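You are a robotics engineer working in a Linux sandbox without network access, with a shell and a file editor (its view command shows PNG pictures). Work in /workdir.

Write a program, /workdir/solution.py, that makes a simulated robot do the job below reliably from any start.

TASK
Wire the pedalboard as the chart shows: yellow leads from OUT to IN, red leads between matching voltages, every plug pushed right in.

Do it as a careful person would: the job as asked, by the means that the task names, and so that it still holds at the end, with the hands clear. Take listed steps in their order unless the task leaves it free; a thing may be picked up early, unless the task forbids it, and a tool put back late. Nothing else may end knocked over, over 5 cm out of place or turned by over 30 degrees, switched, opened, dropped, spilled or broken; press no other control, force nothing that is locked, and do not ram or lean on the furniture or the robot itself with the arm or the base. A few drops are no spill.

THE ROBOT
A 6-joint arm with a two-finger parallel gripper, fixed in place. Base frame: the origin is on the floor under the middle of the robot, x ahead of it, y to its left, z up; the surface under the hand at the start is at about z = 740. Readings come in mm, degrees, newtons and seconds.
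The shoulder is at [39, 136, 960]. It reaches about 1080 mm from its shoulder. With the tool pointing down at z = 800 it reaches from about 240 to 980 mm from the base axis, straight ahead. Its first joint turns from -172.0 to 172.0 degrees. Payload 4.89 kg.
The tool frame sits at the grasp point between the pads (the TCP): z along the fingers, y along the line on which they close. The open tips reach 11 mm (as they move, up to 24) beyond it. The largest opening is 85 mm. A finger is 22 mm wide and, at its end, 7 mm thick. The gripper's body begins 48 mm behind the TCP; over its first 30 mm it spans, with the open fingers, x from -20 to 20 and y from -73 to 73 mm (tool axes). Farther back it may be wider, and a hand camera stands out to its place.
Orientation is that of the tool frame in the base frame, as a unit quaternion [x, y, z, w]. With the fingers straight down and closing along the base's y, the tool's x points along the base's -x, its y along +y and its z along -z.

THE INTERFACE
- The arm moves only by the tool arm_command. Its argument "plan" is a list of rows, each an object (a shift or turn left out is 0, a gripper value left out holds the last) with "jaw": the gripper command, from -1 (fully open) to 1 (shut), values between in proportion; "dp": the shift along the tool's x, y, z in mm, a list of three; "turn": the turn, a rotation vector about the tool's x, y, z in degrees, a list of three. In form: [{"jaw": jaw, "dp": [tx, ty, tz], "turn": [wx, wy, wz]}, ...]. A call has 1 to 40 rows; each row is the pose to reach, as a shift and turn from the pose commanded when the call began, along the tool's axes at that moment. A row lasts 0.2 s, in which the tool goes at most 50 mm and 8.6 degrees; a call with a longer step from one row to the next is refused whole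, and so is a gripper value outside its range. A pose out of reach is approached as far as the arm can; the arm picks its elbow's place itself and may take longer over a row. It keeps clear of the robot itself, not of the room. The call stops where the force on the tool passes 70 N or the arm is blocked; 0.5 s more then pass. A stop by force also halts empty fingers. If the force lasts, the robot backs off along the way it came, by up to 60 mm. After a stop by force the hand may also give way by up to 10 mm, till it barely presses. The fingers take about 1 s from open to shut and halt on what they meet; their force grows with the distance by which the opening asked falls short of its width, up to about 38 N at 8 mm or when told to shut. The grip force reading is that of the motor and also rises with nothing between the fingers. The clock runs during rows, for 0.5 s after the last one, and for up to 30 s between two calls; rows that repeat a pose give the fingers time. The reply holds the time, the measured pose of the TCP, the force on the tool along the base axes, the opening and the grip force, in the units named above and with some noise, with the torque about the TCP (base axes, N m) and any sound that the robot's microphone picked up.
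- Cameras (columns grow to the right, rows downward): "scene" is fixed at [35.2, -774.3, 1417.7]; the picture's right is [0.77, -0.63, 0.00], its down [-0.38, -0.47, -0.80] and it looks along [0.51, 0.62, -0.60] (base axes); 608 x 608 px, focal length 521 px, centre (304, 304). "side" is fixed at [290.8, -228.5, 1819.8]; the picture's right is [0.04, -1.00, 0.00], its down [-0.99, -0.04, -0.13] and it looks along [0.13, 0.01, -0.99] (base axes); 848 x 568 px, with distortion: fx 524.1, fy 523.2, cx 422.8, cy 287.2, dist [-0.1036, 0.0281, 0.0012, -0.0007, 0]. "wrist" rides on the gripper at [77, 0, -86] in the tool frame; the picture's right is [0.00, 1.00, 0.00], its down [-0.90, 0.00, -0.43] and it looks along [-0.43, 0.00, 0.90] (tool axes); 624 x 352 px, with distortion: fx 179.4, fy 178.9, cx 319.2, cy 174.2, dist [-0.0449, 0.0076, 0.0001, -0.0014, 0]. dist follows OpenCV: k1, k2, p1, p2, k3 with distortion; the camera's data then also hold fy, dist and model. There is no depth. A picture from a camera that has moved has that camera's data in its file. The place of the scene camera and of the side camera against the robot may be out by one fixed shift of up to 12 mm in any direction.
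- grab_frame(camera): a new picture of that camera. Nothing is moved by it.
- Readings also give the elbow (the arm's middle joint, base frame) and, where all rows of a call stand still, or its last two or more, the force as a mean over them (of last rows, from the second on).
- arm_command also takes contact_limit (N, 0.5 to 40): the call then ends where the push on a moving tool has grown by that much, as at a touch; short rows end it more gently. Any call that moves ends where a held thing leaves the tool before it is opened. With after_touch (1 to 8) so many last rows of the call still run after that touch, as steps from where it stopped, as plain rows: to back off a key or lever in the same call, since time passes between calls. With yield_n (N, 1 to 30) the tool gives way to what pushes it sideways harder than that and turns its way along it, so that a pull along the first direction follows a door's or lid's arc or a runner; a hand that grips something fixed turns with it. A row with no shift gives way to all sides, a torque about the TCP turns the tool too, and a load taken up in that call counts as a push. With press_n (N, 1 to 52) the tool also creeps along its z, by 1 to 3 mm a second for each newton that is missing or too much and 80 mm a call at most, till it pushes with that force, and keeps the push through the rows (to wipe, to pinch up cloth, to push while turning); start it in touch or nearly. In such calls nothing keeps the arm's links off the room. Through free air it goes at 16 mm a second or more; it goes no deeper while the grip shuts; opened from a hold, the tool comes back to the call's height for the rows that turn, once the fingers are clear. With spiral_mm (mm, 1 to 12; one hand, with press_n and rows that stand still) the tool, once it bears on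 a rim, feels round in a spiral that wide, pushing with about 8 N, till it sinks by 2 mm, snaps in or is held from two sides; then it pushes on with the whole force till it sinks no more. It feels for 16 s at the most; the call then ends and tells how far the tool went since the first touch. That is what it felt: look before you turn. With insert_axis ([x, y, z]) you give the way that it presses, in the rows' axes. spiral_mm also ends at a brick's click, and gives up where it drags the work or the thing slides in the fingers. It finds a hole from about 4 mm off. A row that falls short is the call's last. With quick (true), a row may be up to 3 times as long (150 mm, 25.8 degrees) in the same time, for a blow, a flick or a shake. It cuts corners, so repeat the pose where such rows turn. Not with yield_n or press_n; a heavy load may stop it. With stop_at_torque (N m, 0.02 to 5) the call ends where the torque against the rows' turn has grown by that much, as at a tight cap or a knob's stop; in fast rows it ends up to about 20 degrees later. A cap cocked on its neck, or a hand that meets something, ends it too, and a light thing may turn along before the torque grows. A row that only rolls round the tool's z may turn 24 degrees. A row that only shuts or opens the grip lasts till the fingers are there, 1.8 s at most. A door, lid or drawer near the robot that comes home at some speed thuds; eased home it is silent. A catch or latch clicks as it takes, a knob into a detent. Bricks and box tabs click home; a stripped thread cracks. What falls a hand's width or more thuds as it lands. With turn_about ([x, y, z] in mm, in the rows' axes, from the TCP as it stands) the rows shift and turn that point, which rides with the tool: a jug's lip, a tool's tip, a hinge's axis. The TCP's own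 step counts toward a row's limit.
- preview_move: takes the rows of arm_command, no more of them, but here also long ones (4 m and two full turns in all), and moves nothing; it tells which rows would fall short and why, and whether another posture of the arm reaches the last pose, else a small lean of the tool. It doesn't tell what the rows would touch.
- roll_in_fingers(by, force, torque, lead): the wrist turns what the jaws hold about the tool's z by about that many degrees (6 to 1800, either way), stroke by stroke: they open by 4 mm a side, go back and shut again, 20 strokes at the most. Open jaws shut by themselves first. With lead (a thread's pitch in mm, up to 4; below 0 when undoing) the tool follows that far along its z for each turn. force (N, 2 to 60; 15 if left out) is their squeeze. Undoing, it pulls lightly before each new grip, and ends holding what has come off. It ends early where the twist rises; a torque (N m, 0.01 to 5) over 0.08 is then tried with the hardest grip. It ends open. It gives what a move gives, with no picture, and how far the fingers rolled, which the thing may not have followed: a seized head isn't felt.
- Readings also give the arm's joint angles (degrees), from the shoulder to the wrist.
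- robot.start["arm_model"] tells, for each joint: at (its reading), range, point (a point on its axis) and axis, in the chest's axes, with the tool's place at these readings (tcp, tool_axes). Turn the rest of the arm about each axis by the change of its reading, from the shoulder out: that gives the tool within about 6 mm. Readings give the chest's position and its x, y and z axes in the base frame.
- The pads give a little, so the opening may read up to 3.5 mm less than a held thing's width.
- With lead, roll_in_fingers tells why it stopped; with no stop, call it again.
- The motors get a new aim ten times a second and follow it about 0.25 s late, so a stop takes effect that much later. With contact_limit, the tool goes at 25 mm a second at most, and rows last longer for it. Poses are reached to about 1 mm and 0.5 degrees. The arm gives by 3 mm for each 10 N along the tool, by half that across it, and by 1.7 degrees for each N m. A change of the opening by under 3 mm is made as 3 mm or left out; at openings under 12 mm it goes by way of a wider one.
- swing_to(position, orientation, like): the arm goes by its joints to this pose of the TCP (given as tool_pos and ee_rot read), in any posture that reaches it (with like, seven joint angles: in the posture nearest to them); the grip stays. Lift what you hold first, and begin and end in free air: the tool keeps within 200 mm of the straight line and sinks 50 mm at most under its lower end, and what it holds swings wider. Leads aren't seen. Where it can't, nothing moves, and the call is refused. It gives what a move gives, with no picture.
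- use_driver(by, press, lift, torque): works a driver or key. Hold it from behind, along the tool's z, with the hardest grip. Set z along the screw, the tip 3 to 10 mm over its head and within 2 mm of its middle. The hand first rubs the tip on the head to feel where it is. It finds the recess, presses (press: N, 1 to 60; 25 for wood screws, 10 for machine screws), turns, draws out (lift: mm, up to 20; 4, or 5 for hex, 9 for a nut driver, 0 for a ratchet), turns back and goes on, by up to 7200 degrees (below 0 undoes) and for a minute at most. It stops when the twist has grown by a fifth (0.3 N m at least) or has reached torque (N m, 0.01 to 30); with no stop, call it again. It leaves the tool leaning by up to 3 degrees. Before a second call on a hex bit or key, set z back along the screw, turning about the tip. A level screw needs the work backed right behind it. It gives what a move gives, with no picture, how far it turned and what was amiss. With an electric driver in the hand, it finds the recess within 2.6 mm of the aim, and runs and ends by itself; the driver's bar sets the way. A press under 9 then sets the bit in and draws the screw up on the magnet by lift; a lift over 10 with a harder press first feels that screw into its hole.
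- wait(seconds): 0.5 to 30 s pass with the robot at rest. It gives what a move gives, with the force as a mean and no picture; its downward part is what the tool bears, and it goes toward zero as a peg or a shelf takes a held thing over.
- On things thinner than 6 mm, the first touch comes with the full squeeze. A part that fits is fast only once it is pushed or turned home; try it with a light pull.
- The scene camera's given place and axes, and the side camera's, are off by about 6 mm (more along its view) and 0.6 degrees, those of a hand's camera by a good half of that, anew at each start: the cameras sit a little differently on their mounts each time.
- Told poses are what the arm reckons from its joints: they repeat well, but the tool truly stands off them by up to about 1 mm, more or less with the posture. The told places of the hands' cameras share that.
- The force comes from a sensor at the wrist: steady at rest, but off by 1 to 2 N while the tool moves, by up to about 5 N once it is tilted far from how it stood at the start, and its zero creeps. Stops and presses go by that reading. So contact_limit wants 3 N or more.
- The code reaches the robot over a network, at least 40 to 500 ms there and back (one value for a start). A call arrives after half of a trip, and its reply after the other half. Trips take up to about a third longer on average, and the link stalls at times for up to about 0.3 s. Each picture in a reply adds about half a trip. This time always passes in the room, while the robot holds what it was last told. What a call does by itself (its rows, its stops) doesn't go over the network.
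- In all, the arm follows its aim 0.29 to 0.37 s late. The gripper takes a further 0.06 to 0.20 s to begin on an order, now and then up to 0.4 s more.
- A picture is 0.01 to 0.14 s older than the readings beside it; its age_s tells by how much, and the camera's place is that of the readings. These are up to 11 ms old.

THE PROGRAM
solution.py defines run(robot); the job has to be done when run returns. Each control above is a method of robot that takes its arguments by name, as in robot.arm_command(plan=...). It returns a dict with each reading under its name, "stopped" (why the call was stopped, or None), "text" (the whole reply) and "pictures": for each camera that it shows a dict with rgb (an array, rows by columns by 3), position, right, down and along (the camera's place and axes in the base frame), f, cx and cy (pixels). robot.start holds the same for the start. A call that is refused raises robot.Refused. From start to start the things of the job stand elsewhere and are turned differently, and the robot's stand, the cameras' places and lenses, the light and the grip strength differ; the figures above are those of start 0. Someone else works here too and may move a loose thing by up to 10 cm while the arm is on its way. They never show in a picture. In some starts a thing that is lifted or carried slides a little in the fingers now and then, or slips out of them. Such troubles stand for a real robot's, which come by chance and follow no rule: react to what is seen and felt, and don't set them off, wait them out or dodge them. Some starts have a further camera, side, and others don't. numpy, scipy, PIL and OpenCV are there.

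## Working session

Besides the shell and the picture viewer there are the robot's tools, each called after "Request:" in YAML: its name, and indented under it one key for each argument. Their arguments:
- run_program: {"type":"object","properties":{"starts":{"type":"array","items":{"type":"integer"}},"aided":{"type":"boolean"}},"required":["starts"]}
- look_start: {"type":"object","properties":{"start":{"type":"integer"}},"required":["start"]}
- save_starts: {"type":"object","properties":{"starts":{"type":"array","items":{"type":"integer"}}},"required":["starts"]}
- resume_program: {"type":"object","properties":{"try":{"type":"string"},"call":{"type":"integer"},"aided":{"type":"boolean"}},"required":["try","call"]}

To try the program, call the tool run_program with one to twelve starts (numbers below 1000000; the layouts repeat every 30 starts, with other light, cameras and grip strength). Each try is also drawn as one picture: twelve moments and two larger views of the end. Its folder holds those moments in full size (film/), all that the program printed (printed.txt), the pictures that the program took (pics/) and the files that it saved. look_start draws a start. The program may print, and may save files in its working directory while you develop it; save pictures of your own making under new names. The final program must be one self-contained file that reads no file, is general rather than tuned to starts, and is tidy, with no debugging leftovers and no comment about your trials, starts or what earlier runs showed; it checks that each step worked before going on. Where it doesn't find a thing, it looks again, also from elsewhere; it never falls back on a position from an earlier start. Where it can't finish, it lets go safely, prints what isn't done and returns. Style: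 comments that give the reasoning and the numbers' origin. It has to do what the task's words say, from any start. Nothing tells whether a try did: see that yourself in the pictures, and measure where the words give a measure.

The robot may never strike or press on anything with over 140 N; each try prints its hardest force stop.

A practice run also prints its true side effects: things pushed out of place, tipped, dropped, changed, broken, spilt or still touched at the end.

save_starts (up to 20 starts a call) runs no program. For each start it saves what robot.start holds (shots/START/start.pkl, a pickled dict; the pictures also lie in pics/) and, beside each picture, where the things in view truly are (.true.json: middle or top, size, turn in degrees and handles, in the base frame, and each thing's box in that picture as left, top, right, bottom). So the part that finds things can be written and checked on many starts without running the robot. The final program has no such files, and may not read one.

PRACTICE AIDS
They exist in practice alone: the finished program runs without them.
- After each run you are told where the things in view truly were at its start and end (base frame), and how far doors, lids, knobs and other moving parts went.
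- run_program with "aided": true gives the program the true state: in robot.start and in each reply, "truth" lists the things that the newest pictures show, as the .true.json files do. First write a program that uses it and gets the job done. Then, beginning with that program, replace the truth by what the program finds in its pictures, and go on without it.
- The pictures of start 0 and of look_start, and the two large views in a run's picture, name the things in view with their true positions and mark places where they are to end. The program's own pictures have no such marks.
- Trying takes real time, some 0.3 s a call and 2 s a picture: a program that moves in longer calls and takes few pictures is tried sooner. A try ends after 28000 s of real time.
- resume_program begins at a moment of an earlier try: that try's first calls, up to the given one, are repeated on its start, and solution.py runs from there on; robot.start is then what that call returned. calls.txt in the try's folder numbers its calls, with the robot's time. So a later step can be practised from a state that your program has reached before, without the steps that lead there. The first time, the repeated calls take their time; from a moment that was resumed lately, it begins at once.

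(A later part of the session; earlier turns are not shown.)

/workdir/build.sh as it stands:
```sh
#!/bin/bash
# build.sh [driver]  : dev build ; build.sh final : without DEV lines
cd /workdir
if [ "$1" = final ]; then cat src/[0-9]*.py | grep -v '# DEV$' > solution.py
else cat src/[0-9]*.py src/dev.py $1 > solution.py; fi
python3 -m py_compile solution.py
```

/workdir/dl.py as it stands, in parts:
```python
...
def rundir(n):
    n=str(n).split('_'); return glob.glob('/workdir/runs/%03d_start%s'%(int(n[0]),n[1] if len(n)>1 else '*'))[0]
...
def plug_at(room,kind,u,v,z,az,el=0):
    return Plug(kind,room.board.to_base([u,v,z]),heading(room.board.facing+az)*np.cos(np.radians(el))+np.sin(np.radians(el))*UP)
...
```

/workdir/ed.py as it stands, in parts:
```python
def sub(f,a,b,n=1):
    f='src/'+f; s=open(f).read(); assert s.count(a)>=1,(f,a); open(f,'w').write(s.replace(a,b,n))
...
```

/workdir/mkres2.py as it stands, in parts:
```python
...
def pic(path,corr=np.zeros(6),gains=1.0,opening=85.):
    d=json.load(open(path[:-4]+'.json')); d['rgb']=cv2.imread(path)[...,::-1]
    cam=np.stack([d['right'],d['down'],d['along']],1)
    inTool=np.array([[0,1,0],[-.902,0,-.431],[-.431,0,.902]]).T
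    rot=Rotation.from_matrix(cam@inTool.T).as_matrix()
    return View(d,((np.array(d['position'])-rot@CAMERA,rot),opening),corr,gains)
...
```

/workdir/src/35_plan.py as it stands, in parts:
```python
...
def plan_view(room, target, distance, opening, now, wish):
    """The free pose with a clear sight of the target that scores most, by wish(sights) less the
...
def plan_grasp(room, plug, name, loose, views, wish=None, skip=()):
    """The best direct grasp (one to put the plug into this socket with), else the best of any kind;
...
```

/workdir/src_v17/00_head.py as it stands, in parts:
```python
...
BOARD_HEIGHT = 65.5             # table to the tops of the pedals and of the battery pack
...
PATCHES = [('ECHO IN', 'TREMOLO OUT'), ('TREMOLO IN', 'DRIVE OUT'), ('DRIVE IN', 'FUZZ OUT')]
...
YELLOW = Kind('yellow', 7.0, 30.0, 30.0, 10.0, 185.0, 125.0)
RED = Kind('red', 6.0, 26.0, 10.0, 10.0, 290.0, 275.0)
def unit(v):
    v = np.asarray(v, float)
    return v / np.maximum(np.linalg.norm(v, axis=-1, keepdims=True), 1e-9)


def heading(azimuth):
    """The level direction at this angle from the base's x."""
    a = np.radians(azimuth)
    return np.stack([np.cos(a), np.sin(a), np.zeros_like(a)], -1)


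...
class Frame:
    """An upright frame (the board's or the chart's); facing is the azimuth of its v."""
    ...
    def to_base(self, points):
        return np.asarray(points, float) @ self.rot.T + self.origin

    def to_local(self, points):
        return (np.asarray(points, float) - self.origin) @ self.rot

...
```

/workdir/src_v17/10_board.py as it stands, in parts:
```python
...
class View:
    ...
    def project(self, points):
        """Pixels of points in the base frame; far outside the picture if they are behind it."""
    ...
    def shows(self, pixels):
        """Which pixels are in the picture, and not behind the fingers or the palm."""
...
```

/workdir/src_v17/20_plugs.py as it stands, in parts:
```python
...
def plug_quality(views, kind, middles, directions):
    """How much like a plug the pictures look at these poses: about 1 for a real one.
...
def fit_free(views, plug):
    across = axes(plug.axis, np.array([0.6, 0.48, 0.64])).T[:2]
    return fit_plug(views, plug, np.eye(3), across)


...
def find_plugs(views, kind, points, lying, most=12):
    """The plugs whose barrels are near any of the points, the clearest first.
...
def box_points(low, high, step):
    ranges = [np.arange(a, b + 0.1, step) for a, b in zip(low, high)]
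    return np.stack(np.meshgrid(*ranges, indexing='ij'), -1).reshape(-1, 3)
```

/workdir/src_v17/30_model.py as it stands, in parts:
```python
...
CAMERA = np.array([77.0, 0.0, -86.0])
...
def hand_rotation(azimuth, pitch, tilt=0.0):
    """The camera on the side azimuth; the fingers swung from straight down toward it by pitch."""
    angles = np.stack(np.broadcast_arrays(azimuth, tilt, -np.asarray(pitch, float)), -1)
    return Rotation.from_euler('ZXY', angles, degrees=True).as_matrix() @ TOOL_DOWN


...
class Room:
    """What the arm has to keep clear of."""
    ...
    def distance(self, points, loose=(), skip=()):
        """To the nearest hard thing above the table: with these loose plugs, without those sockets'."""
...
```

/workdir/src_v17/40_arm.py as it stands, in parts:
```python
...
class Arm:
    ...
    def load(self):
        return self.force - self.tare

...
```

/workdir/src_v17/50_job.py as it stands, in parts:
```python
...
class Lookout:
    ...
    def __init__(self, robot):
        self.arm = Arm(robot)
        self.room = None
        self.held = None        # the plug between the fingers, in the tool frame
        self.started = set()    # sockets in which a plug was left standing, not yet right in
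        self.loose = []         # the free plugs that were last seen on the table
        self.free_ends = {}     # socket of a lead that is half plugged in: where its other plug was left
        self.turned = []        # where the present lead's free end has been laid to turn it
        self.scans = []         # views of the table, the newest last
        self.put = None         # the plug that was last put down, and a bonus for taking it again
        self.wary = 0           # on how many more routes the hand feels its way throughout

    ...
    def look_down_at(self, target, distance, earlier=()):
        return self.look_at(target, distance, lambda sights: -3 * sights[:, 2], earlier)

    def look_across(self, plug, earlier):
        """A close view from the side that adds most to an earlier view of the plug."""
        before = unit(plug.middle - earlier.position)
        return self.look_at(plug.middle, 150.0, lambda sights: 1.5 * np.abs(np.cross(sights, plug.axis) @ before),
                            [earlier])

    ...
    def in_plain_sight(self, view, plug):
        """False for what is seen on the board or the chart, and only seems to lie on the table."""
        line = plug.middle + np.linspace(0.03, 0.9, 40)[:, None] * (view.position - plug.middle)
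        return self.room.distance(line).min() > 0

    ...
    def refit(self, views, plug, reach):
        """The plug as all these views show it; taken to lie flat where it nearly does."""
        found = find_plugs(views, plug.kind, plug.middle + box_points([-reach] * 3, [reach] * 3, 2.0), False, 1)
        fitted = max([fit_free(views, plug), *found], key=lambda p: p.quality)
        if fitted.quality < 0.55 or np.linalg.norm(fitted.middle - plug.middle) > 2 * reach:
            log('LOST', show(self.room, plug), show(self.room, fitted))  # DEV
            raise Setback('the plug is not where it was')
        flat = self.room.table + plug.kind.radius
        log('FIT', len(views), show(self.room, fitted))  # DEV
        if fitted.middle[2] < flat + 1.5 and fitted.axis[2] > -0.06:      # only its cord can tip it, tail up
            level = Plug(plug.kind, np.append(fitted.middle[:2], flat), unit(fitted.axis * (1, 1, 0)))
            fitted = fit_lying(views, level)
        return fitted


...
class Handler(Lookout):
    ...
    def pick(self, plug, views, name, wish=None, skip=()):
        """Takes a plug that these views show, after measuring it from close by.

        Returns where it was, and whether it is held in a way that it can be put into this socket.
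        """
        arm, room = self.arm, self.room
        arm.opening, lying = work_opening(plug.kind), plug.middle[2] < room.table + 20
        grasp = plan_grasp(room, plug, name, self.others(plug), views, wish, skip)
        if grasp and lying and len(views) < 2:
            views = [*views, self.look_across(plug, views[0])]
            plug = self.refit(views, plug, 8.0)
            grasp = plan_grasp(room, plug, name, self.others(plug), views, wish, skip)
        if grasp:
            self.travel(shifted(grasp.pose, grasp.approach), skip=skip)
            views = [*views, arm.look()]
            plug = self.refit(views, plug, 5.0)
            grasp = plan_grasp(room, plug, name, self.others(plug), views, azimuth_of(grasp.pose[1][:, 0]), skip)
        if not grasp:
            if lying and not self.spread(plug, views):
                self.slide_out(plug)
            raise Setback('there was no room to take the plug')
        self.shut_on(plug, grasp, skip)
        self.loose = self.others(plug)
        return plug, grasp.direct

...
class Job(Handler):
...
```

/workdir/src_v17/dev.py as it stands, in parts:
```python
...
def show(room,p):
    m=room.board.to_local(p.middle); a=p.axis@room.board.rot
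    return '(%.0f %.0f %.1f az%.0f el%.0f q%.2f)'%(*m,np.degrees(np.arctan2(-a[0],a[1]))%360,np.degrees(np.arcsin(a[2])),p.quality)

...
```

View /workdir/v/end.png

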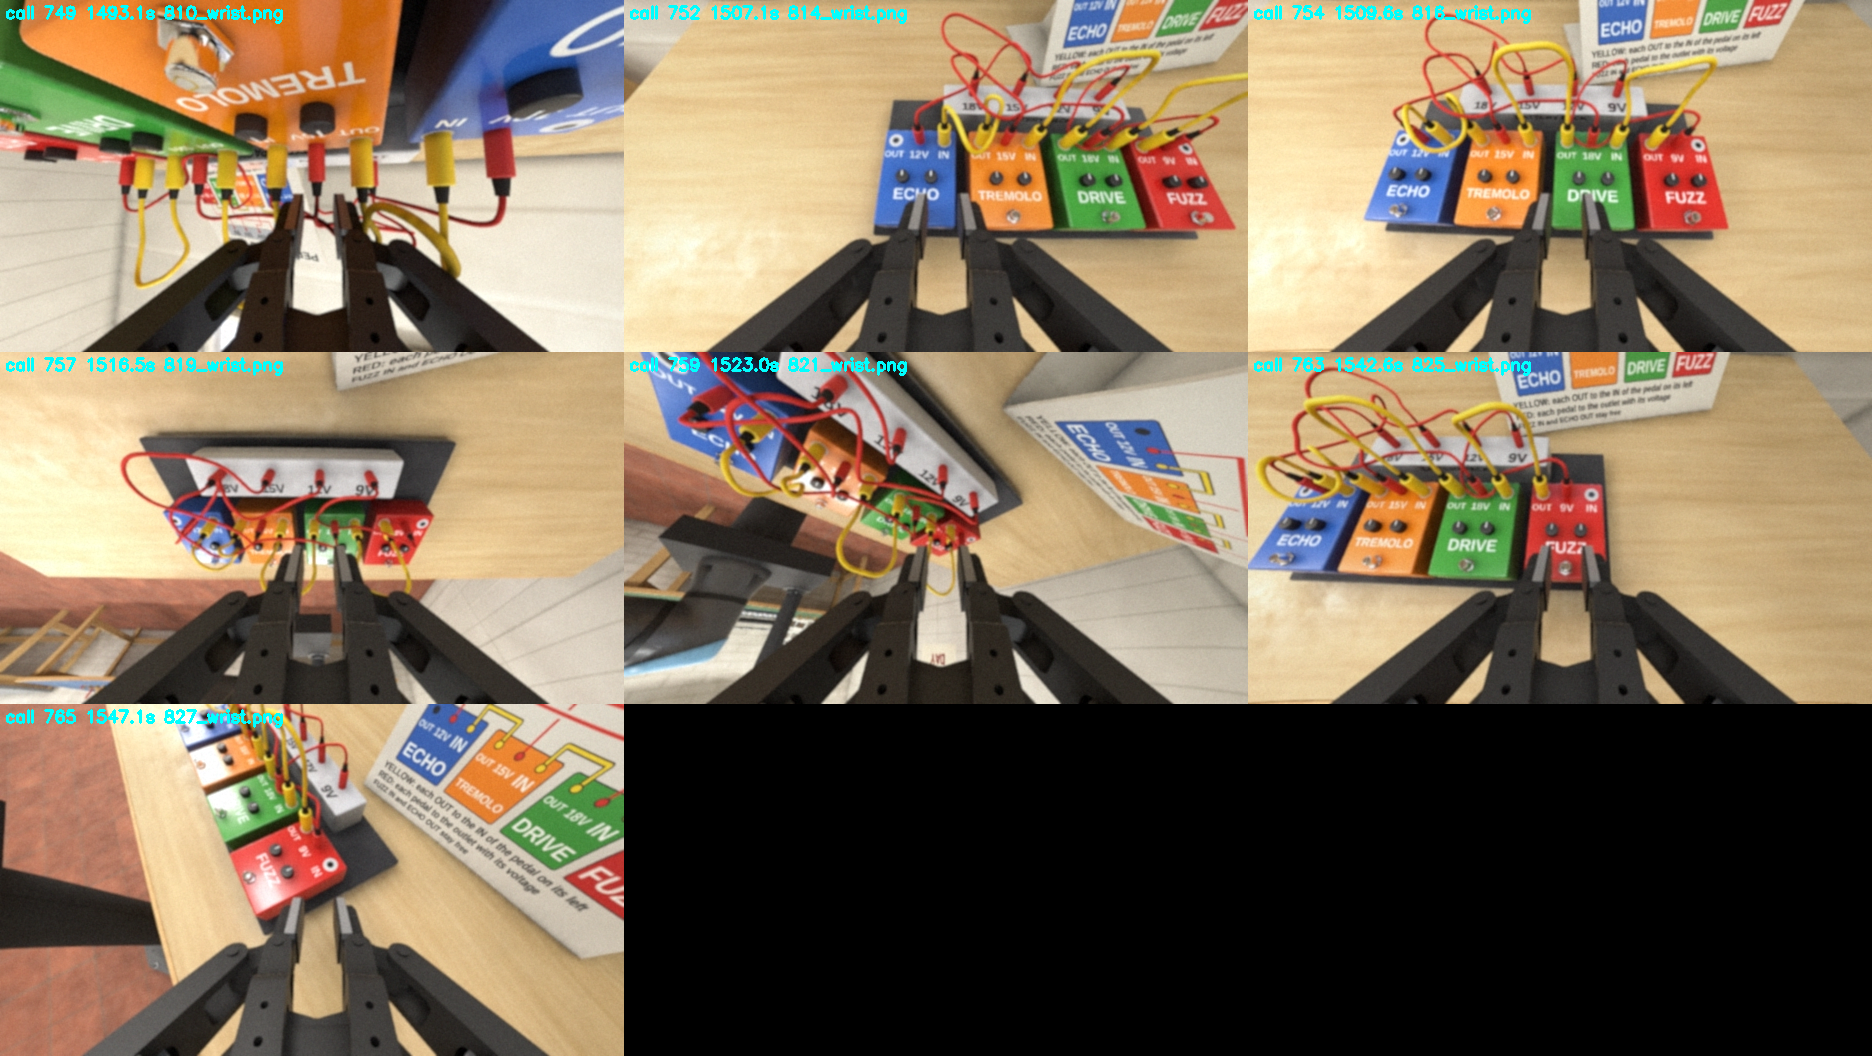

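```bash
cd /workdir && python3 fp.py 063_start1449 244 268 3 1.0; ls runs/063_start1449/pics | sed -n 120,130p; cat $(ls runs/063_start1449/pics/*wrist.json | sed -n 60p); cat mkres2.py; sed -n '/^class View/,/^def /p' src/10_board.py; sed -n '/^def plug_quality/,/^def fit_hanging/p' src/20_plugs.py; sed -n '/^def find_plugs/,/^def axial_offset/p' src/20_plugs.py
```

```text
216 216
227_wrist.png
229_wrist.json
229_wrist.png
237_wrist.json
237_wrist.png
240_wrist.json
240_wrist.png
252_wrist.json
252_wrist.png
256_wrist.json
256_wrist.png
{"position": [498.4, -292.6, 857.6], "right": [-0.1553, 0.9879, -0.0049], "down": [0.3712, 0.0629, 0.9264], "along": [0.9155, 0.142, -0.3765], "f": 179.4, "cx": 319.2, "cy": 174.2, "fy": 178.9, "dist": [-0.0449, 0.0076, 0.0001, -0.0014, 0], "model": "radial", "age_s": 0.028}# mkres2.py RUN_START : prelude for resumed drivers, from a final-build run's pictures
exec(open('/workdir/dl.py').read())
import json,os
r=sys.argv[1]; s=int(r.split('_')[1])%30
def pic(path,corr=np.zeros(6),gains=1.0,opening=85.):
    d=json.load(open(path[:-4]+'.json')); d['rgb']=cv2.imread(path)[...,::-1]
    cam=np.stack([d['right'],d['down'],d['along']],1)
    inTool=np.array([[0,1,0],[-.902,0,-.431],[-.431,0,.902]]).T
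    rot=Rotation.from_matrix(cam@inTool.T).as_matrix()
    return View(d,((np.array(d['position'])-rot@CAMERA,rot),opening),corr,gains)
o,f,co,cf=pickle.load(open('boards.pkl','rb'))[s]
P=[p for p in sorted(glob.glob(rundir(r)+'/pics/*_wrist.png')) if not os.path.basename(p).startswith('000')]
V=[pic(p) for p in P[:4]]; b,corr,n,e=calibrate(V,Frame(o,f)); g=white_balance(V,b)
S=[]
for p in glob.glob(rundir(r)+'/pics/000_*.png'):
    if 'wrist' in p: S.append(pic(p))
    else:
        d=json.load(open(p[:-4]+'.json')); d['rgb']=cv2.imread(p)[...,::-1]; S.append(View(d))
ch=find_chart(S,find_board(S)[0])[0]
print(f'''
# {n} {e}
def resumed(robot):
    job=Job(robot); job.room=Room(Frame({b.origin.tolist()},{b.facing}),Frame({ch.origin.tolist()},{ch.facing}))
    job.arm.correction=np.array({corr.tolist()}); job.arm.gains=np.array({g.tolist()},np.float32)
    job.arm.opening=0.0 if job.arm.width<16 else job.arm.width
    return job
''')
class View:
    """A picture with its camera. correction: a shift and a turn of the camera in its own axes.

    hand is the tool's pose and the fingers' opening, if the camera rides on it.
    """

    def __init__(self, picture, hand=None, correction=np.zeros(6), gains=1.0):
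        self.rgb = np.asarray(picture['rgb'], np.float32)
        self.hand, self.gains = hand, gains
        self.focal = np.array([picture['f'], picture.get('fy', picture['f'])])
        self.centre = np.array([picture['cx'], picture['cy']])
        self.dist = picture.get('dist', np.zeros(5))
        self.told_position = np.array(picture['position'], float)
        told = np.stack([picture['right'], picture['down'], picture['along']], 1)
        self.told_rot = Rotation.from_matrix(told).as_matrix()
        self.cache = {}
        self.correct(correction)

    def correct(self, correction):
        self.position = self.told_position + self.told_rot @ correction[:3]
        self.rot = self.told_rot @ Rotation.from_rotvec(correction[3:], degrees=True).as_matrix()

    def project(self, points):
        """Pixels of points in the base frame; far outside the picture if they are behind it."""
        local = (np.asarray(points) - self.position) @ self.rot
        depth = np.maximum(local[..., 2], 1.0)
        x, y = local[..., 0] / depth, local[..., 1] / depth
        k1, k2, p1, p2, k3 = self.dist
        r2 = np.minimum(x * x + y * y, 6.0)
        gain = 1 + r2 * (k1 + r2 * (k2 + r2 * k3))
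        xd = x * gain + 2 * p1 * x * y + p2 * (r2 + 2 * x * x)
        yd = y * gain + p1 * (r2 + 2 * y * y) + 2 * p2 * x * y
        return np.stack([xd, yd], -1) * self.focal + self.centre

    def shows(self, pixels):
        """Which pixels are in the picture, and not behind the fingers or the palm."""
        col, row = pixels[..., 0], pixels[..., 1]
        height, width = self.rgb.shape[:2]
        inside = (col > 1) & (col < width - 2) & (row > 1) & (row < height - 2)
        if self.hand is not None:
            (position, rot), opening = self.hand
            corners = [(PAD, side * opening / 2, tip_reach(opening)) for side in (-1, 1)]
            left, right = self.project(position + corners @ rot.T)
            down = row - min(left[1], right[1]) + 4
            aside = np.abs(col - (left[0] + right[0]) / 2) - (right[0] - left[0]) / 2
            # Each finger widens from its tip, faster from its knuckle on; then comes the palm.
            finger = 14 + (0.3 + opening / 400) * down + 2.2 * np.maximum(down - 40 + opening / 12, 0)
            inside &= (down < 0) | (aside > finger) | (aside < 0) & (down < 85)
        return inside


def sample(image, pixels):
def plug_quality(views, kind, middles, directions):
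    """How much like a plug the pictures look at these poses: about 1 for a real one.

    The barrel has to be coloured and the strips beside it and past its ends not, and the boot
    and the cord's start have to be where they belong. On one side it may touch another plug.
    """
    half, r = kind.barrel / 2, kind.radius
    barrel = grid(np.linspace(-half + 3, half - 3, 5), (-0.55 * r, 0, 0.55 * r))
    left, right = (grid(np.linspace(-half + 2, half - 2, 4), (aside,)) for aside in (-r - 2.5, r + 2.5))
    ends = grid((-half - 5, half + 5), (-0.7 * r, 0, 0.7 * r))
    boot = grid((-half - 5, -half - 7.5), (0,))
    cord = grid((-half - kind.boot - 3, -half - kind.boot - 6), (0,))
    parts = [barrel, left, right, ends, boot, cord]
    spots, splits = np.concatenate(parts), np.cumsum([len(part) for part in parts[:-1]])
    total, count, worst = 0.0, 0, 9.0
    for view in views:
        across = unit(np.cross(directions, middles - view.position))
        pixels = view.project(middles[..., None, :] + spots[:, :1] * directions[..., None, :]
                              + spots[:, 1:] * across[..., None, :])
        inner, *sides, past, black, thin = (part.mean(-2) for part in
                                            np.split(sample(colour_map(view, kind), pixels), splits, -2))
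        beside = 0.75 * np.minimum(*sides) + 0.25 * np.maximum(*sides)
        score = (0.7 * (inner[..., 0] - beside[..., 0] - 0.7 * past[..., 0])
                 + inner[..., 0] * (0.2 * black[..., 1] + 0.15 * thin[..., 0]))
        shown = view.shows(pixels[..., :len(barrel), :]).all(-1)
        total, count = total + score * shown, count + shown
        worst = np.minimum(worst, np.where(shown, score, 9.0))
    return np.where(count >= min(len(views), 2), 0.7 * total / np.maximum(count, 1) + 0.3 * worst, 0.0)


def pixel_rays(view, pixels):
    """Unit rays through pixels, in the base frame."""
    matrix = np.array([[view.focal[0], 0, view.centre[0]], [0, view.focal[1], view.centre[1]], [0, 0, 1]])
    flat = cv2.undistortPoints(pixels.reshape(-1, 1, 2).astype(float), matrix, np.asarray(view.dist))[:, 0]
    return unit(np.column_stack([flat, np.ones(len(flat))])) @ view.rot.T


def outline_misfit(plug, view, rays, seen):
    """The barrel and the boot, drawn with soft edges along these rays, less what is seen there."""
    kind, offset = plug.kind, plug.middle - view.position
    cosine = rays @ plug.axis
    sine = np.sqrt(np.maximum(1 - cosine ** 2, 0.02))
    aside = np.abs(np.cross(rays, plug.axis) @ offset) / sine       # from the axis to each ray
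    along = (cosine * (rays @ offset) - offset @ plug.axis) / sine ** 2
    soft = 2.5 * np.linalg.norm(offset) / view.focal[0]             # edges are 2.5 pixels wide

    def cylinder(middle, half, radius):
        bulge = np.sqrt(np.maximum(radius ** 2 - aside ** 2, 0)) * np.abs(cosine)
        past_end = (np.abs(along - middle) - half) * sine - bulge
        return ramp(radius - aside, -soft / 2, soft / 2) * ramp(-past_end, -soft / 2, soft / 2)

    barrel = cylinder(0.0, kind.barrel / 2, kind.radius)
    boot = cylinder(-(kind.barrel + kind.boot) / 2, kind.boot / 2, 0.55 * kind.radius) * (1 - barrel)
    return np.concatenate([barrel - seen[:, 0], 0.4 * (boot - seen[:, 1])])


def fit_plug(views, plug, moves, turns, stiffness=0.02):
    """Fits a plug to its outline, moving it only along the moves and turning it toward the turns."""
    kind, data = plug.kind, []
    for view in views:
        ends = view.project(np.array([plug.face, plug.tail]))
        reach = (kind.radius + 5) * view.focal[0] / np.linalg.norm(plug.middle - view.position) * 1.3
        low, high = (ends.min(0) - reach).astype(int), (ends.max(0) + reach).astype(int)
        if view.shows(view.project(plug.middle)) and (high - low).max() < 250:
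            pixels = np.stack(np.meshgrid(*map(np.arange, low, high)), -1).reshape(-1, 2).astype(float)
            pixels = pixels[(segment_distance(pixels, *ends) < reach) & view.shows(pixels)]
            data.append((view, pixel_rays(view, pixels), sample(colour_map(view, kind), pixels)))
    if not data:
        return Plug(kind, plug.middle, plug.axis, 0.0)

    def posed(values):      # a turn is counted as mm at 20 mm from the middle
        return Plug(kind, plug.middle + values[:len(moves)] @ moves,
                    unit(plug.axis + values[len(moves):] @ turns / 20.0))

    def misfit(values):
        return np.concatenate([outline_misfit(posed(values), *d) for d in data] + [stiffness * values])

    fitted = posed(least_squares(lambda x: misfit(x - 10), np.full(len(moves) + len(turns), 10.0),
                                 diff_step=0.01, xtol=1e-3, ftol=1e-4, max_nfev=20).x - 10)
    fitted.quality = float(plug_quality(views, kind, fitted.middle, fitted.axis))
    return fitted


def fit_free(views, plug):
    across = axes(plug.axis, np.array([0.6, 0.48, 0.64])).T[:2]
    return fit_plug(views, plug, np.eye(3), across)


def fit_lying(views, plug):
    return fit_plug(views, plug, np.eye(3)[:2], unit(np.cross(plug.axis, UP))[None])


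def barrel_outline(view, plug):
    """Pixels on a barrel's outline, as seen from its cord's side, and the way outward at each."""
    half, radius = plug.kind.barrel / 2, plug.kind.radius
    frame = axes(plug.axis, view.position - plug.middle)
    sides = grid((-87, 87), np.linspace(4 - half, half - 4, 8))       # angle round it, place along it
    rims = np.concatenate([grid((-45, -30, -15, 15, 30, 45), (half,)), grid((115, 125, 235, 245), (-half,))])

    def pixels_of(spots):
        return view.project(plug.middle + (radius * heading(spots[:, 0]) + spots[:, 1:] * UP) @ frame.T)

    pixels = pixels_of(np.concatenate([sides, rims]))
    normals = unit((pixels_of(np.concatenate([sides + (0, 0.1), rims + (1, 0)])) - pixels)[:, ::-1] * (1, -1))
    return pixels, normals * np.sign(np.sum(normals * (pixels - view.project(plug.middle)), 1))[:, None]


def fit_hanging(view, plug, trust=10.0):
def find_plugs(views, kind, points, lying, most=12):
    """The plugs whose barrels are near any of the points, the clearest first.

    If they are taken to be lying on the table, one view will do; otherwise it takes two.
    """
    if lying:       # the blob of two plugs that touch has its peak between them
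        directions, nudges = heading(np.arange(0.0, 360.0, 10.0)), box_points((-8, -8, 0), (8, 8, 0), 2)
    else:
        index = np.arange(240) + 0.5        # evenly over the sphere, on a golden-angle spiral
        height = 1 - index / 120
        directions = heading(137.508 * index) * np.sqrt(1 - height ** 2)[:, None] + height[:, None] * UP
        nudges = np.concatenate([np.zeros((1, 3)), 3.5 * np.eye(3), -3.5 * np.eye(3)])
    response = blob_response(views, kind, points)
    points, response = points[response > 0.2], response[response > 0.2]
    plugs = []
    for _ in range(3 * most):
        if not len(points) or len(plugs) >= most:
            break
        peak = points[np.argmax(response)]
        middles, tried = np.broadcast_arrays((peak + nudges)[:, None], directions[None])
        scores = plug_quality(views, kind, middles, tried)
        for other in plugs:
            scores[segment_distance(middles, other.face, other.tail) < 1.5 * kind.radius] = 0.0
        best = np.unravel_index(np.argmax(scores), scores.shape)
        spent = np.linalg.norm(points - peak, axis=1) < 11
        if scores[best] > 0.35:
            rough = Plug(kind, middles[best], tried[best], scores[best])
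            plug = (fit_lying if lying else fit_free)(views, rough)
            if lying and plug.quality < rough.quality - 0.04:       # its outline has run into a neighbour's
                plug = rough
            if plug.quality > 0.5 and all(apart(plug, other) for other in plugs):
                plugs.append(plug)
                spent = segment_distance(points, plug.face, plug.tail) < kind.radius + 3
        points, response = points[~spent], response[~spent]
    return sorted(plugs, key=lambda p: -p.quality)


def axial_offset(view, plug, reach=14.0):
```

View /workdir/v_fp.png

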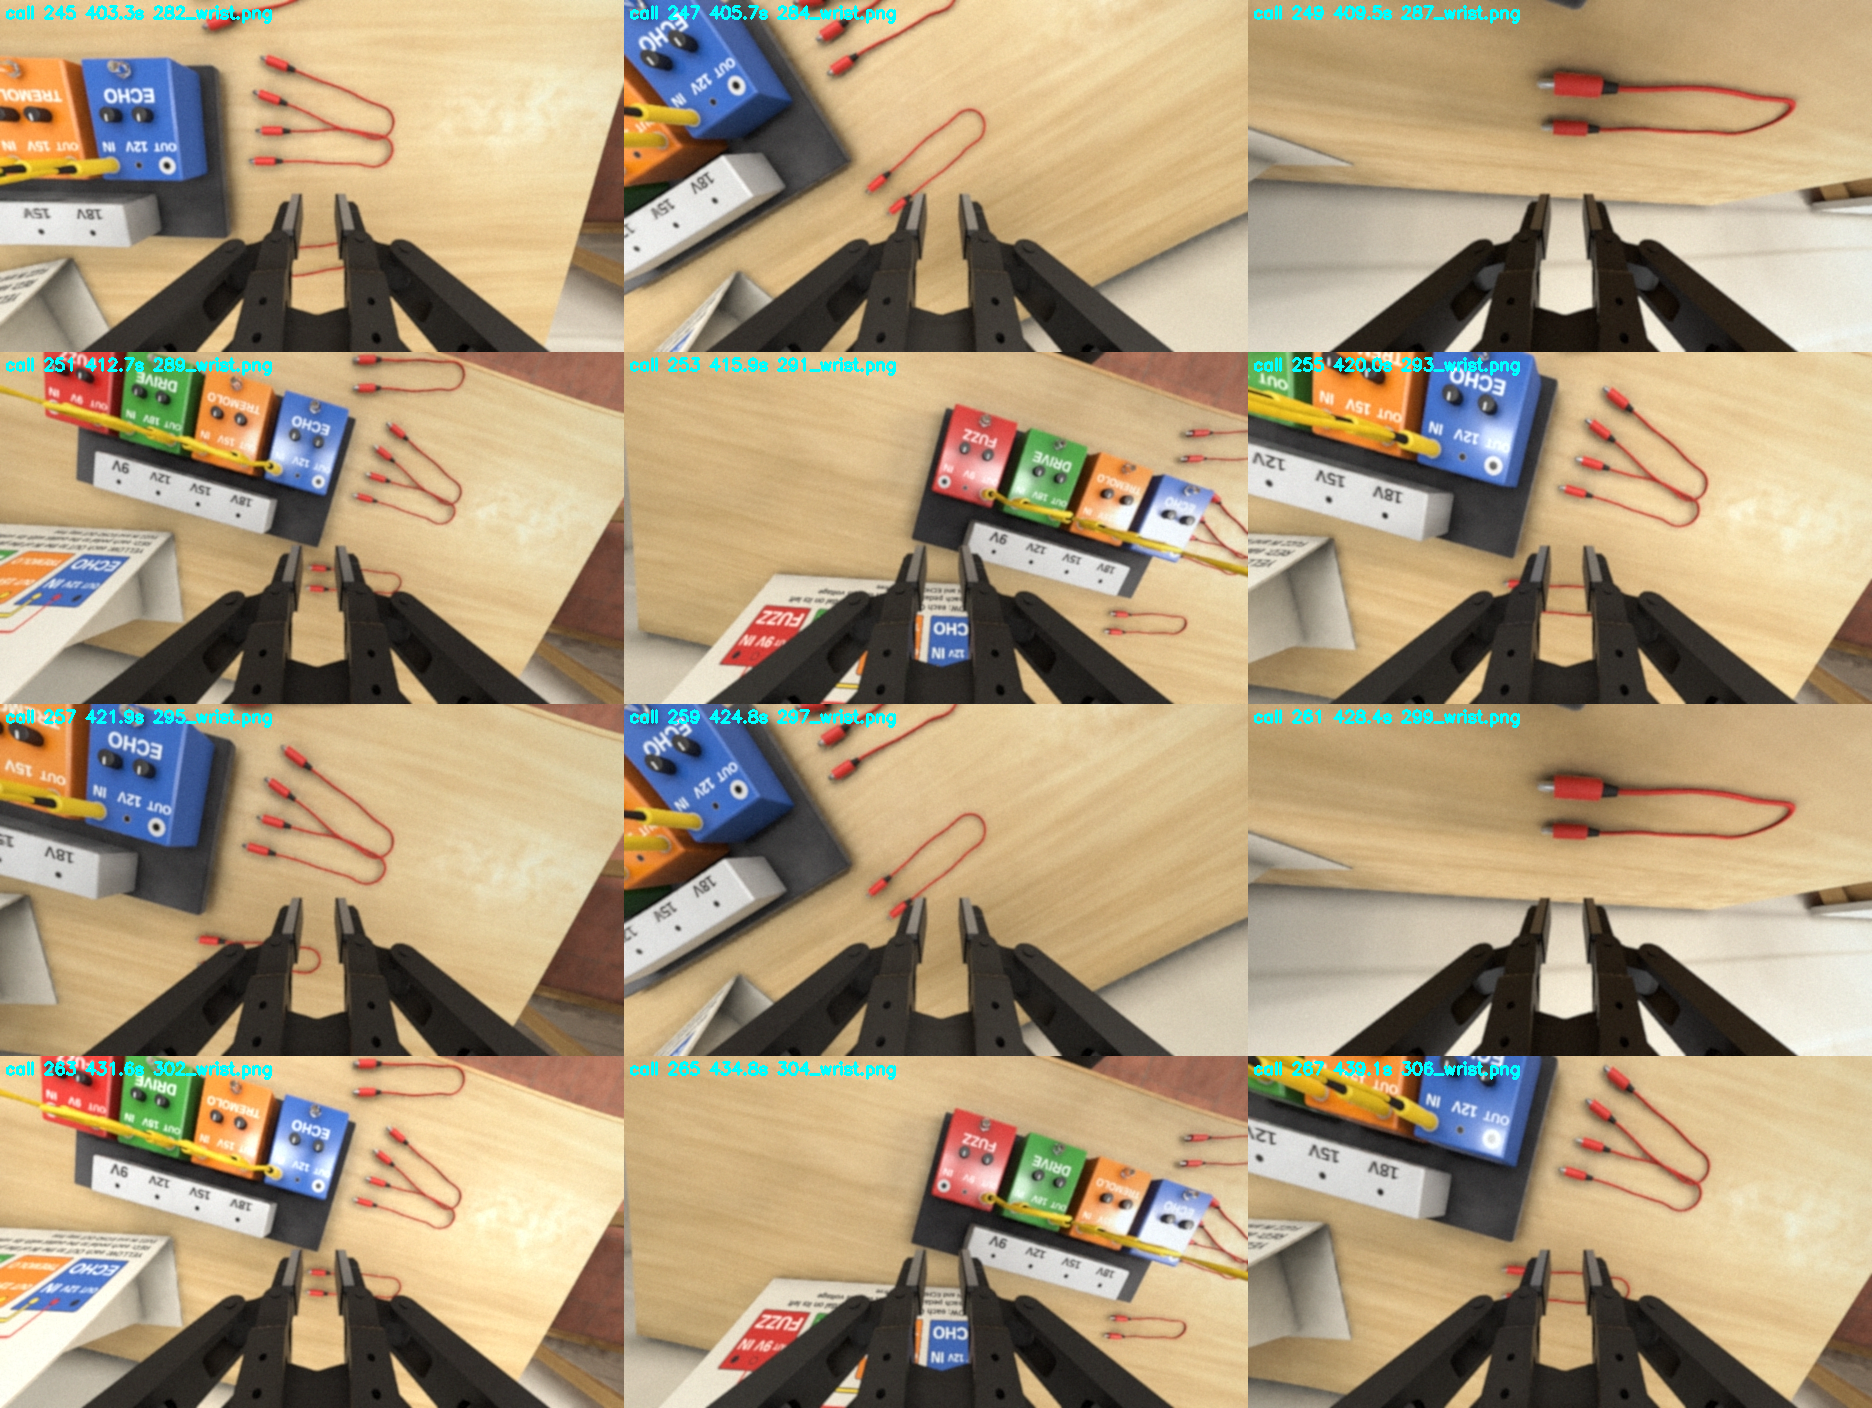

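```bash
cd /workdir && cat > t71.py <<'E'
import sys; sys.argv=['x','63_1449']
src=open('mkres2.py').read().split("S=[]")[0]; exec(src)
room=Room(b,Frame(co,cf))
def P_(n): return pic(rundir(r)+'/pics/%d_wrist.png'%n,corr,g,23.6)
class A: pass
j=Job.__new__(Job); j.room=room
for a,c in ((284,287),(297,299)):
    v1,v2=P_(a),P_(c)
    u,v,h=-340,130,RED.radius-BOARD_HEIGHT
    pts=b.to_base(box_points((u-190,v-190,h),(u+190,v+190,h),2.5)); pts=pts[room.distance(pts)>3]
    pl=[p for p in find_plugs([v1],RED,pts,True) if j.in_plain_sight(v1,p)]
    print([show(room,p) for p in pl])
    p=max(pl,key=lambda p:b.to_local(p.middle)[1])
    f=fit_free([v1,v2],p); print('fit',show(room,f),[float(plug_quality([w],RED,f.middle,f.axis)) for w in (v1,v2)])
    try: print(show(room,j.refit([v1,v2],p,8.0)))
    except Setback as e: print(e)
E
python3 t71.py; grep -h "^LOST" runs/0[3-6]*/log.txt | cut -c1-150 | head -30; grep -c "^LOST" runs/0[3-6]*/log.txt | grep -v ":0"
```

```text
['(-281 -36 -59.5 az268 el0 q1.01)', '(-270 2 -59.5 az269 el0 q1.00)', '(-228 148 -59.5 az280 el0 q0.98)', '(-235 190 -59.5 az281 el0 q0.98)']
fit (-237 189 -60.7 az277 el4 q0.00) [0.0, 1.0479190647602081]
LOST (-235 190 -59.5 az281 el0 q0.98) (-237 189 -60.7 az277 el4 q0.00)
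the plug is not where it was
['(-270 3 -59.5 az269 el0 q1.01)', '(-281 -36 -59.5 az268 el0 q1.01)', '(-229 148 -59.5 az280 el0 q0.98)', '(-235 188 -59.5 az281 el0 q0.87)']
fit (-238 189 -60.8 az276 el4 q0.00) [0.0, 1.0496413707733154]
LOST (-235 188 -59.5 az281 el0 q0.87) (-238 189 -60.8 az276 el4 q0.00)
the plug is not where it was
LOST (-74 287 -59.5 az138 el0 q0.67) (-72 287 -57.9 az169 el27 q0.03)
LOST (-289 39 -59.5 az138 el0 q0.78) (-290 44 -63.2 az134 el1 q0.23)
LOST (-356 -9 -59.5 az304 el0 q0.71) (-357 -7 -58.1 az298 el-5 q0.25)
LOST (-289 49 -59.5 az288 el0 q0.69) (-289 50 -59.9 az278 el8 q0.21)
LOST (-472 -72 -59.5 az278 el0 q0.87) (-473 -70 -60.6 az279 el-1 q0.30)
LOST (-339 16 -59.5 az138 el0 q0.69) (-338 20 -59.1 az136 el-11 q0.20)
LOST (-334 22 -59.5 az148 el0 q0.66) (-334 26 -61.2 az131 el-19 q0.13)
LOST (-274 41 -59.5 az126 el0 q0.94) (-273 45 -62.1 az161 el33 q0.03)
LOST (-179 256 -59.5 az308 el0 q0.83) (-186 255 -64.2 az264 el32 q-0.03)
LOST (-261 272 -59.5 az38 el0 q1.00) (-262 272 -60.3 az39 el1 q0.00)
runs/042_start1265/log.txt:9
runs/042_start1281/log.txt:1
```

```bash
cd /workdir && python3 - <<'E'
from ed import *
sub(J,"""        if grasp and lying and len(views) < 2:
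            views = [*views, self.look_across(plug, views[0])]
""","""        if grasp and lying and len(views) < 2:
            around = plug.middle + (plug.kind.barrel / 2 + 5) * heading(np.arange(0.0, 360.0, 30.0))
            if not views[0].shows(views[0].project(around)).all():      # at the edge of the picture or a finger
                views = [self.look_down_at(plug.middle, 240.0)]
            views = [*views, self.look_across(plug, views[0])]
""")
sub(J,"""            log('LOST', show(self.room, plug), show(self.room, fitted))  # DEV
""","""            log('LOST', show(self.room, plug), show(self.room, fitted))  # DEV
            self.put = plug, -30.0
""")
sub(J,"""# the plug that was last put down, and a bonus for taking it again""","""# the plug that was last put down or lost, and a bonus for taking it again""")
E
cat >> t71.py <<'E'
for n in (282,284,293,295,297):
    v1=P_(n); pts=b.to_base(box_points((-530,-230,h),(-150,320,h),2.5)); pts=pts[room.distance(pts)>3]
    for p in [p for p in find_plugs([v1],RED,pts,True) if j.in_plain_sight(v1,p)]:
        around=p.middle+(p.kind.barrel/2+5)*heading(np.arange(0.,360,30))
        ok=v1.shows(v1.project(around)).all()
        pose=plan_view(room,p.middle,240.,24.,v1.hand[0],lambda s:-3*s[:,2])
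        print(n,show(room,p),'whole' if ok else 'EDGE', 'view ok' if pose else 'NO VIEW')
E
python3 t71.py | tail -28; sed -n '/^def viewpoint/,/^def /p' src/30_model.py
```

```text
LOST (-235 190 -59.5 az281 el0 q0.98) (-237 189 -60.7 az277 el4 q0.00)
the plug is not where it was
['(-270 3 -59.5 az269 el0 q1.01)', '(-281 -36 -59.5 az268 el0 q1.01)', '(-229 148 -59.5 az280 el0 q0.98)', '(-235 188 -59.5 az281 el0 q0.87)']
fit (-238 189 -60.8 az276 el4 q0.00) [0.0, 1.0496413707733154]
LOST (-235 188 -59.5 az281 el0 q0.87) (-238 189 -60.8 az276 el4 q0.00)
the plug is not where it was
282 (-220 -165 -59.5 az286 el0 q1.03) whole view ok
282 (-288 -118 -59.5 az250 el0 q1.00) whole view ok
282 (-278 -78 -59.5 az250 el0 q0.99) whole view ok
282 (-270 2 -59.5 az270 el0 q0.98) whole view ok
282 (-281 -37 -59.5 az269 el0 q0.97) whole view ok
284 (-281 -36 -59.5 az268 el0 q1.01) whole view ok
284 (-270 2 -59.5 az269 el0 q1.00) whole view ok
284 (-228 148 -59.5 az280 el0 q0.98) whole view ok
284 (-235 190 -59.5 az281 el0 q0.98) EDGE view ok
293 (-289 -117 -59.5 az249 el0 q1.00) whole view ok
293 (-279 -78 -59.5 az250 el0 q0.99) whole view ok
293 (-281 -37 -59.5 az269 el0 q0.97) whole view ok
293 (-271 1 -59.5 az270 el0 q0.97) whole view ok
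295 (-288 -118 -59.5 az250 el0 q1.01) whole view ok
295 (-229 148 -59.5 az281 el0 q1.00) whole view ok
295 (-278 -78 -59.5 az251 el0 q0.99) whole view ok
295 (-281 -37 -59.5 az269 el0 q0.99) whole view ok
295 (-270 2 -59.5 az270 el0 q0.98) whole view ok
297 (-270 3 -59.5 az269 el0 q1.01) whole view ok
297 (-281 -36 -59.5 az268 el0 q1.01) whole view ok
297 (-229 148 -59.5 az280 el0 q0.98) whole view ok
297 (-235 188 -59.5 az281 el0 q0.87) EDGE view ok
def viewpoint(target, distance, azimuth, pitch, tilt=0.0):
    """The pose from which the hand camera sees the target a little clear of the fingertips."""
    rot = hand_rotation(azimuth, pitch, tilt)
    sight = np.array([-np.sin(np.radians(12.0)), 0.0, np.cos(np.radians(12.0))])
    return target - rot @ (CAMERA + distance * sight), rot


def grasp_pose(plug, side, angle, depth):
```

```bash
cd /workdir && cat > t72.py <<'E'
# is there always a centred view from above for plugs where the leads lie?
from dl import *
B=pickle.load(open('boards.pkl','rb'))
rng=np.random.default_rng(0); bad=n=0; steep=[]
for s in range(30):
    room=Room(Frame(*B[s][:2]),Frame(*B[s][2:]))
    for nm in [x for p in PATCHES for x in p]: room.seated[nm]=YELLOW
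    for _ in range(12):
        u=rng.choice([-1,1])*rng.uniform(180,450); v=rng.uniform(-220,260)
        p=plug_at(room,RED,u,v,-59.5,rng.uniform(0,360))
        if room.distance(p.middle[None])[0]<15 or not plan_grasp(room,p,'18V',[],[]): continue
        pose=plan_view(room,p.middle,240.,24.,(np.array([500,0,1000.]),hand_rotation(180.,0.)),lambda s:-3*s[:,2]); n+=1
        if pose is None: bad+=1; print(s,show(room,p))
        else: steep.append(unit(p.middle-pose[0]-pose[1]@CAMERA)[2])
print(n,bad,np.percentile(steep,[50,95,100]).round(2))
E
python3 t72.py
```

```text
301 0 [-1.   -0.98 -0.98]
```

```bash
cd /workdir && ./build.sh final && python3 lint.py > o0.txt; sed -n '1p;15,18p' o0.txt | cut -c1-200; grep "unused local" o0.txt; cp -r src src_v18; cp solution.py solution_v18.py; diff solution_v17.py solution.py
```

```text
unused top []
undefined []
long []
['    return np.stack([(r - g) / total, (g - b) / total, 0.15 * np.log(total)], -1)', "                        print(f'Setback with the lead between {pair[0]} and {pair[1]}: {setback}.')", "        pr
19 # The things. Sizes are measured in calibrated pictures of the hand camera.
1447c1447
<         self.put = None         # the plug that was last put down, and a bonus for taking it again
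---
>         self.put = None         # the plug that was last put down or lost, and a bonus for taking it again
1692a1693
>             self.put = plug, -30.0
1733a1735,1737
>             around = plug.middle + (plug.kind.barrel / 2 + 5) * heading(np.arange(0.0, 360.0, 30.0))
>             if not views[0].shows(views[0].project(around)).all():      # at the edge of the picture or a finger
>                 views = [self.look_down_at(plug.middle, 240.0)]
```

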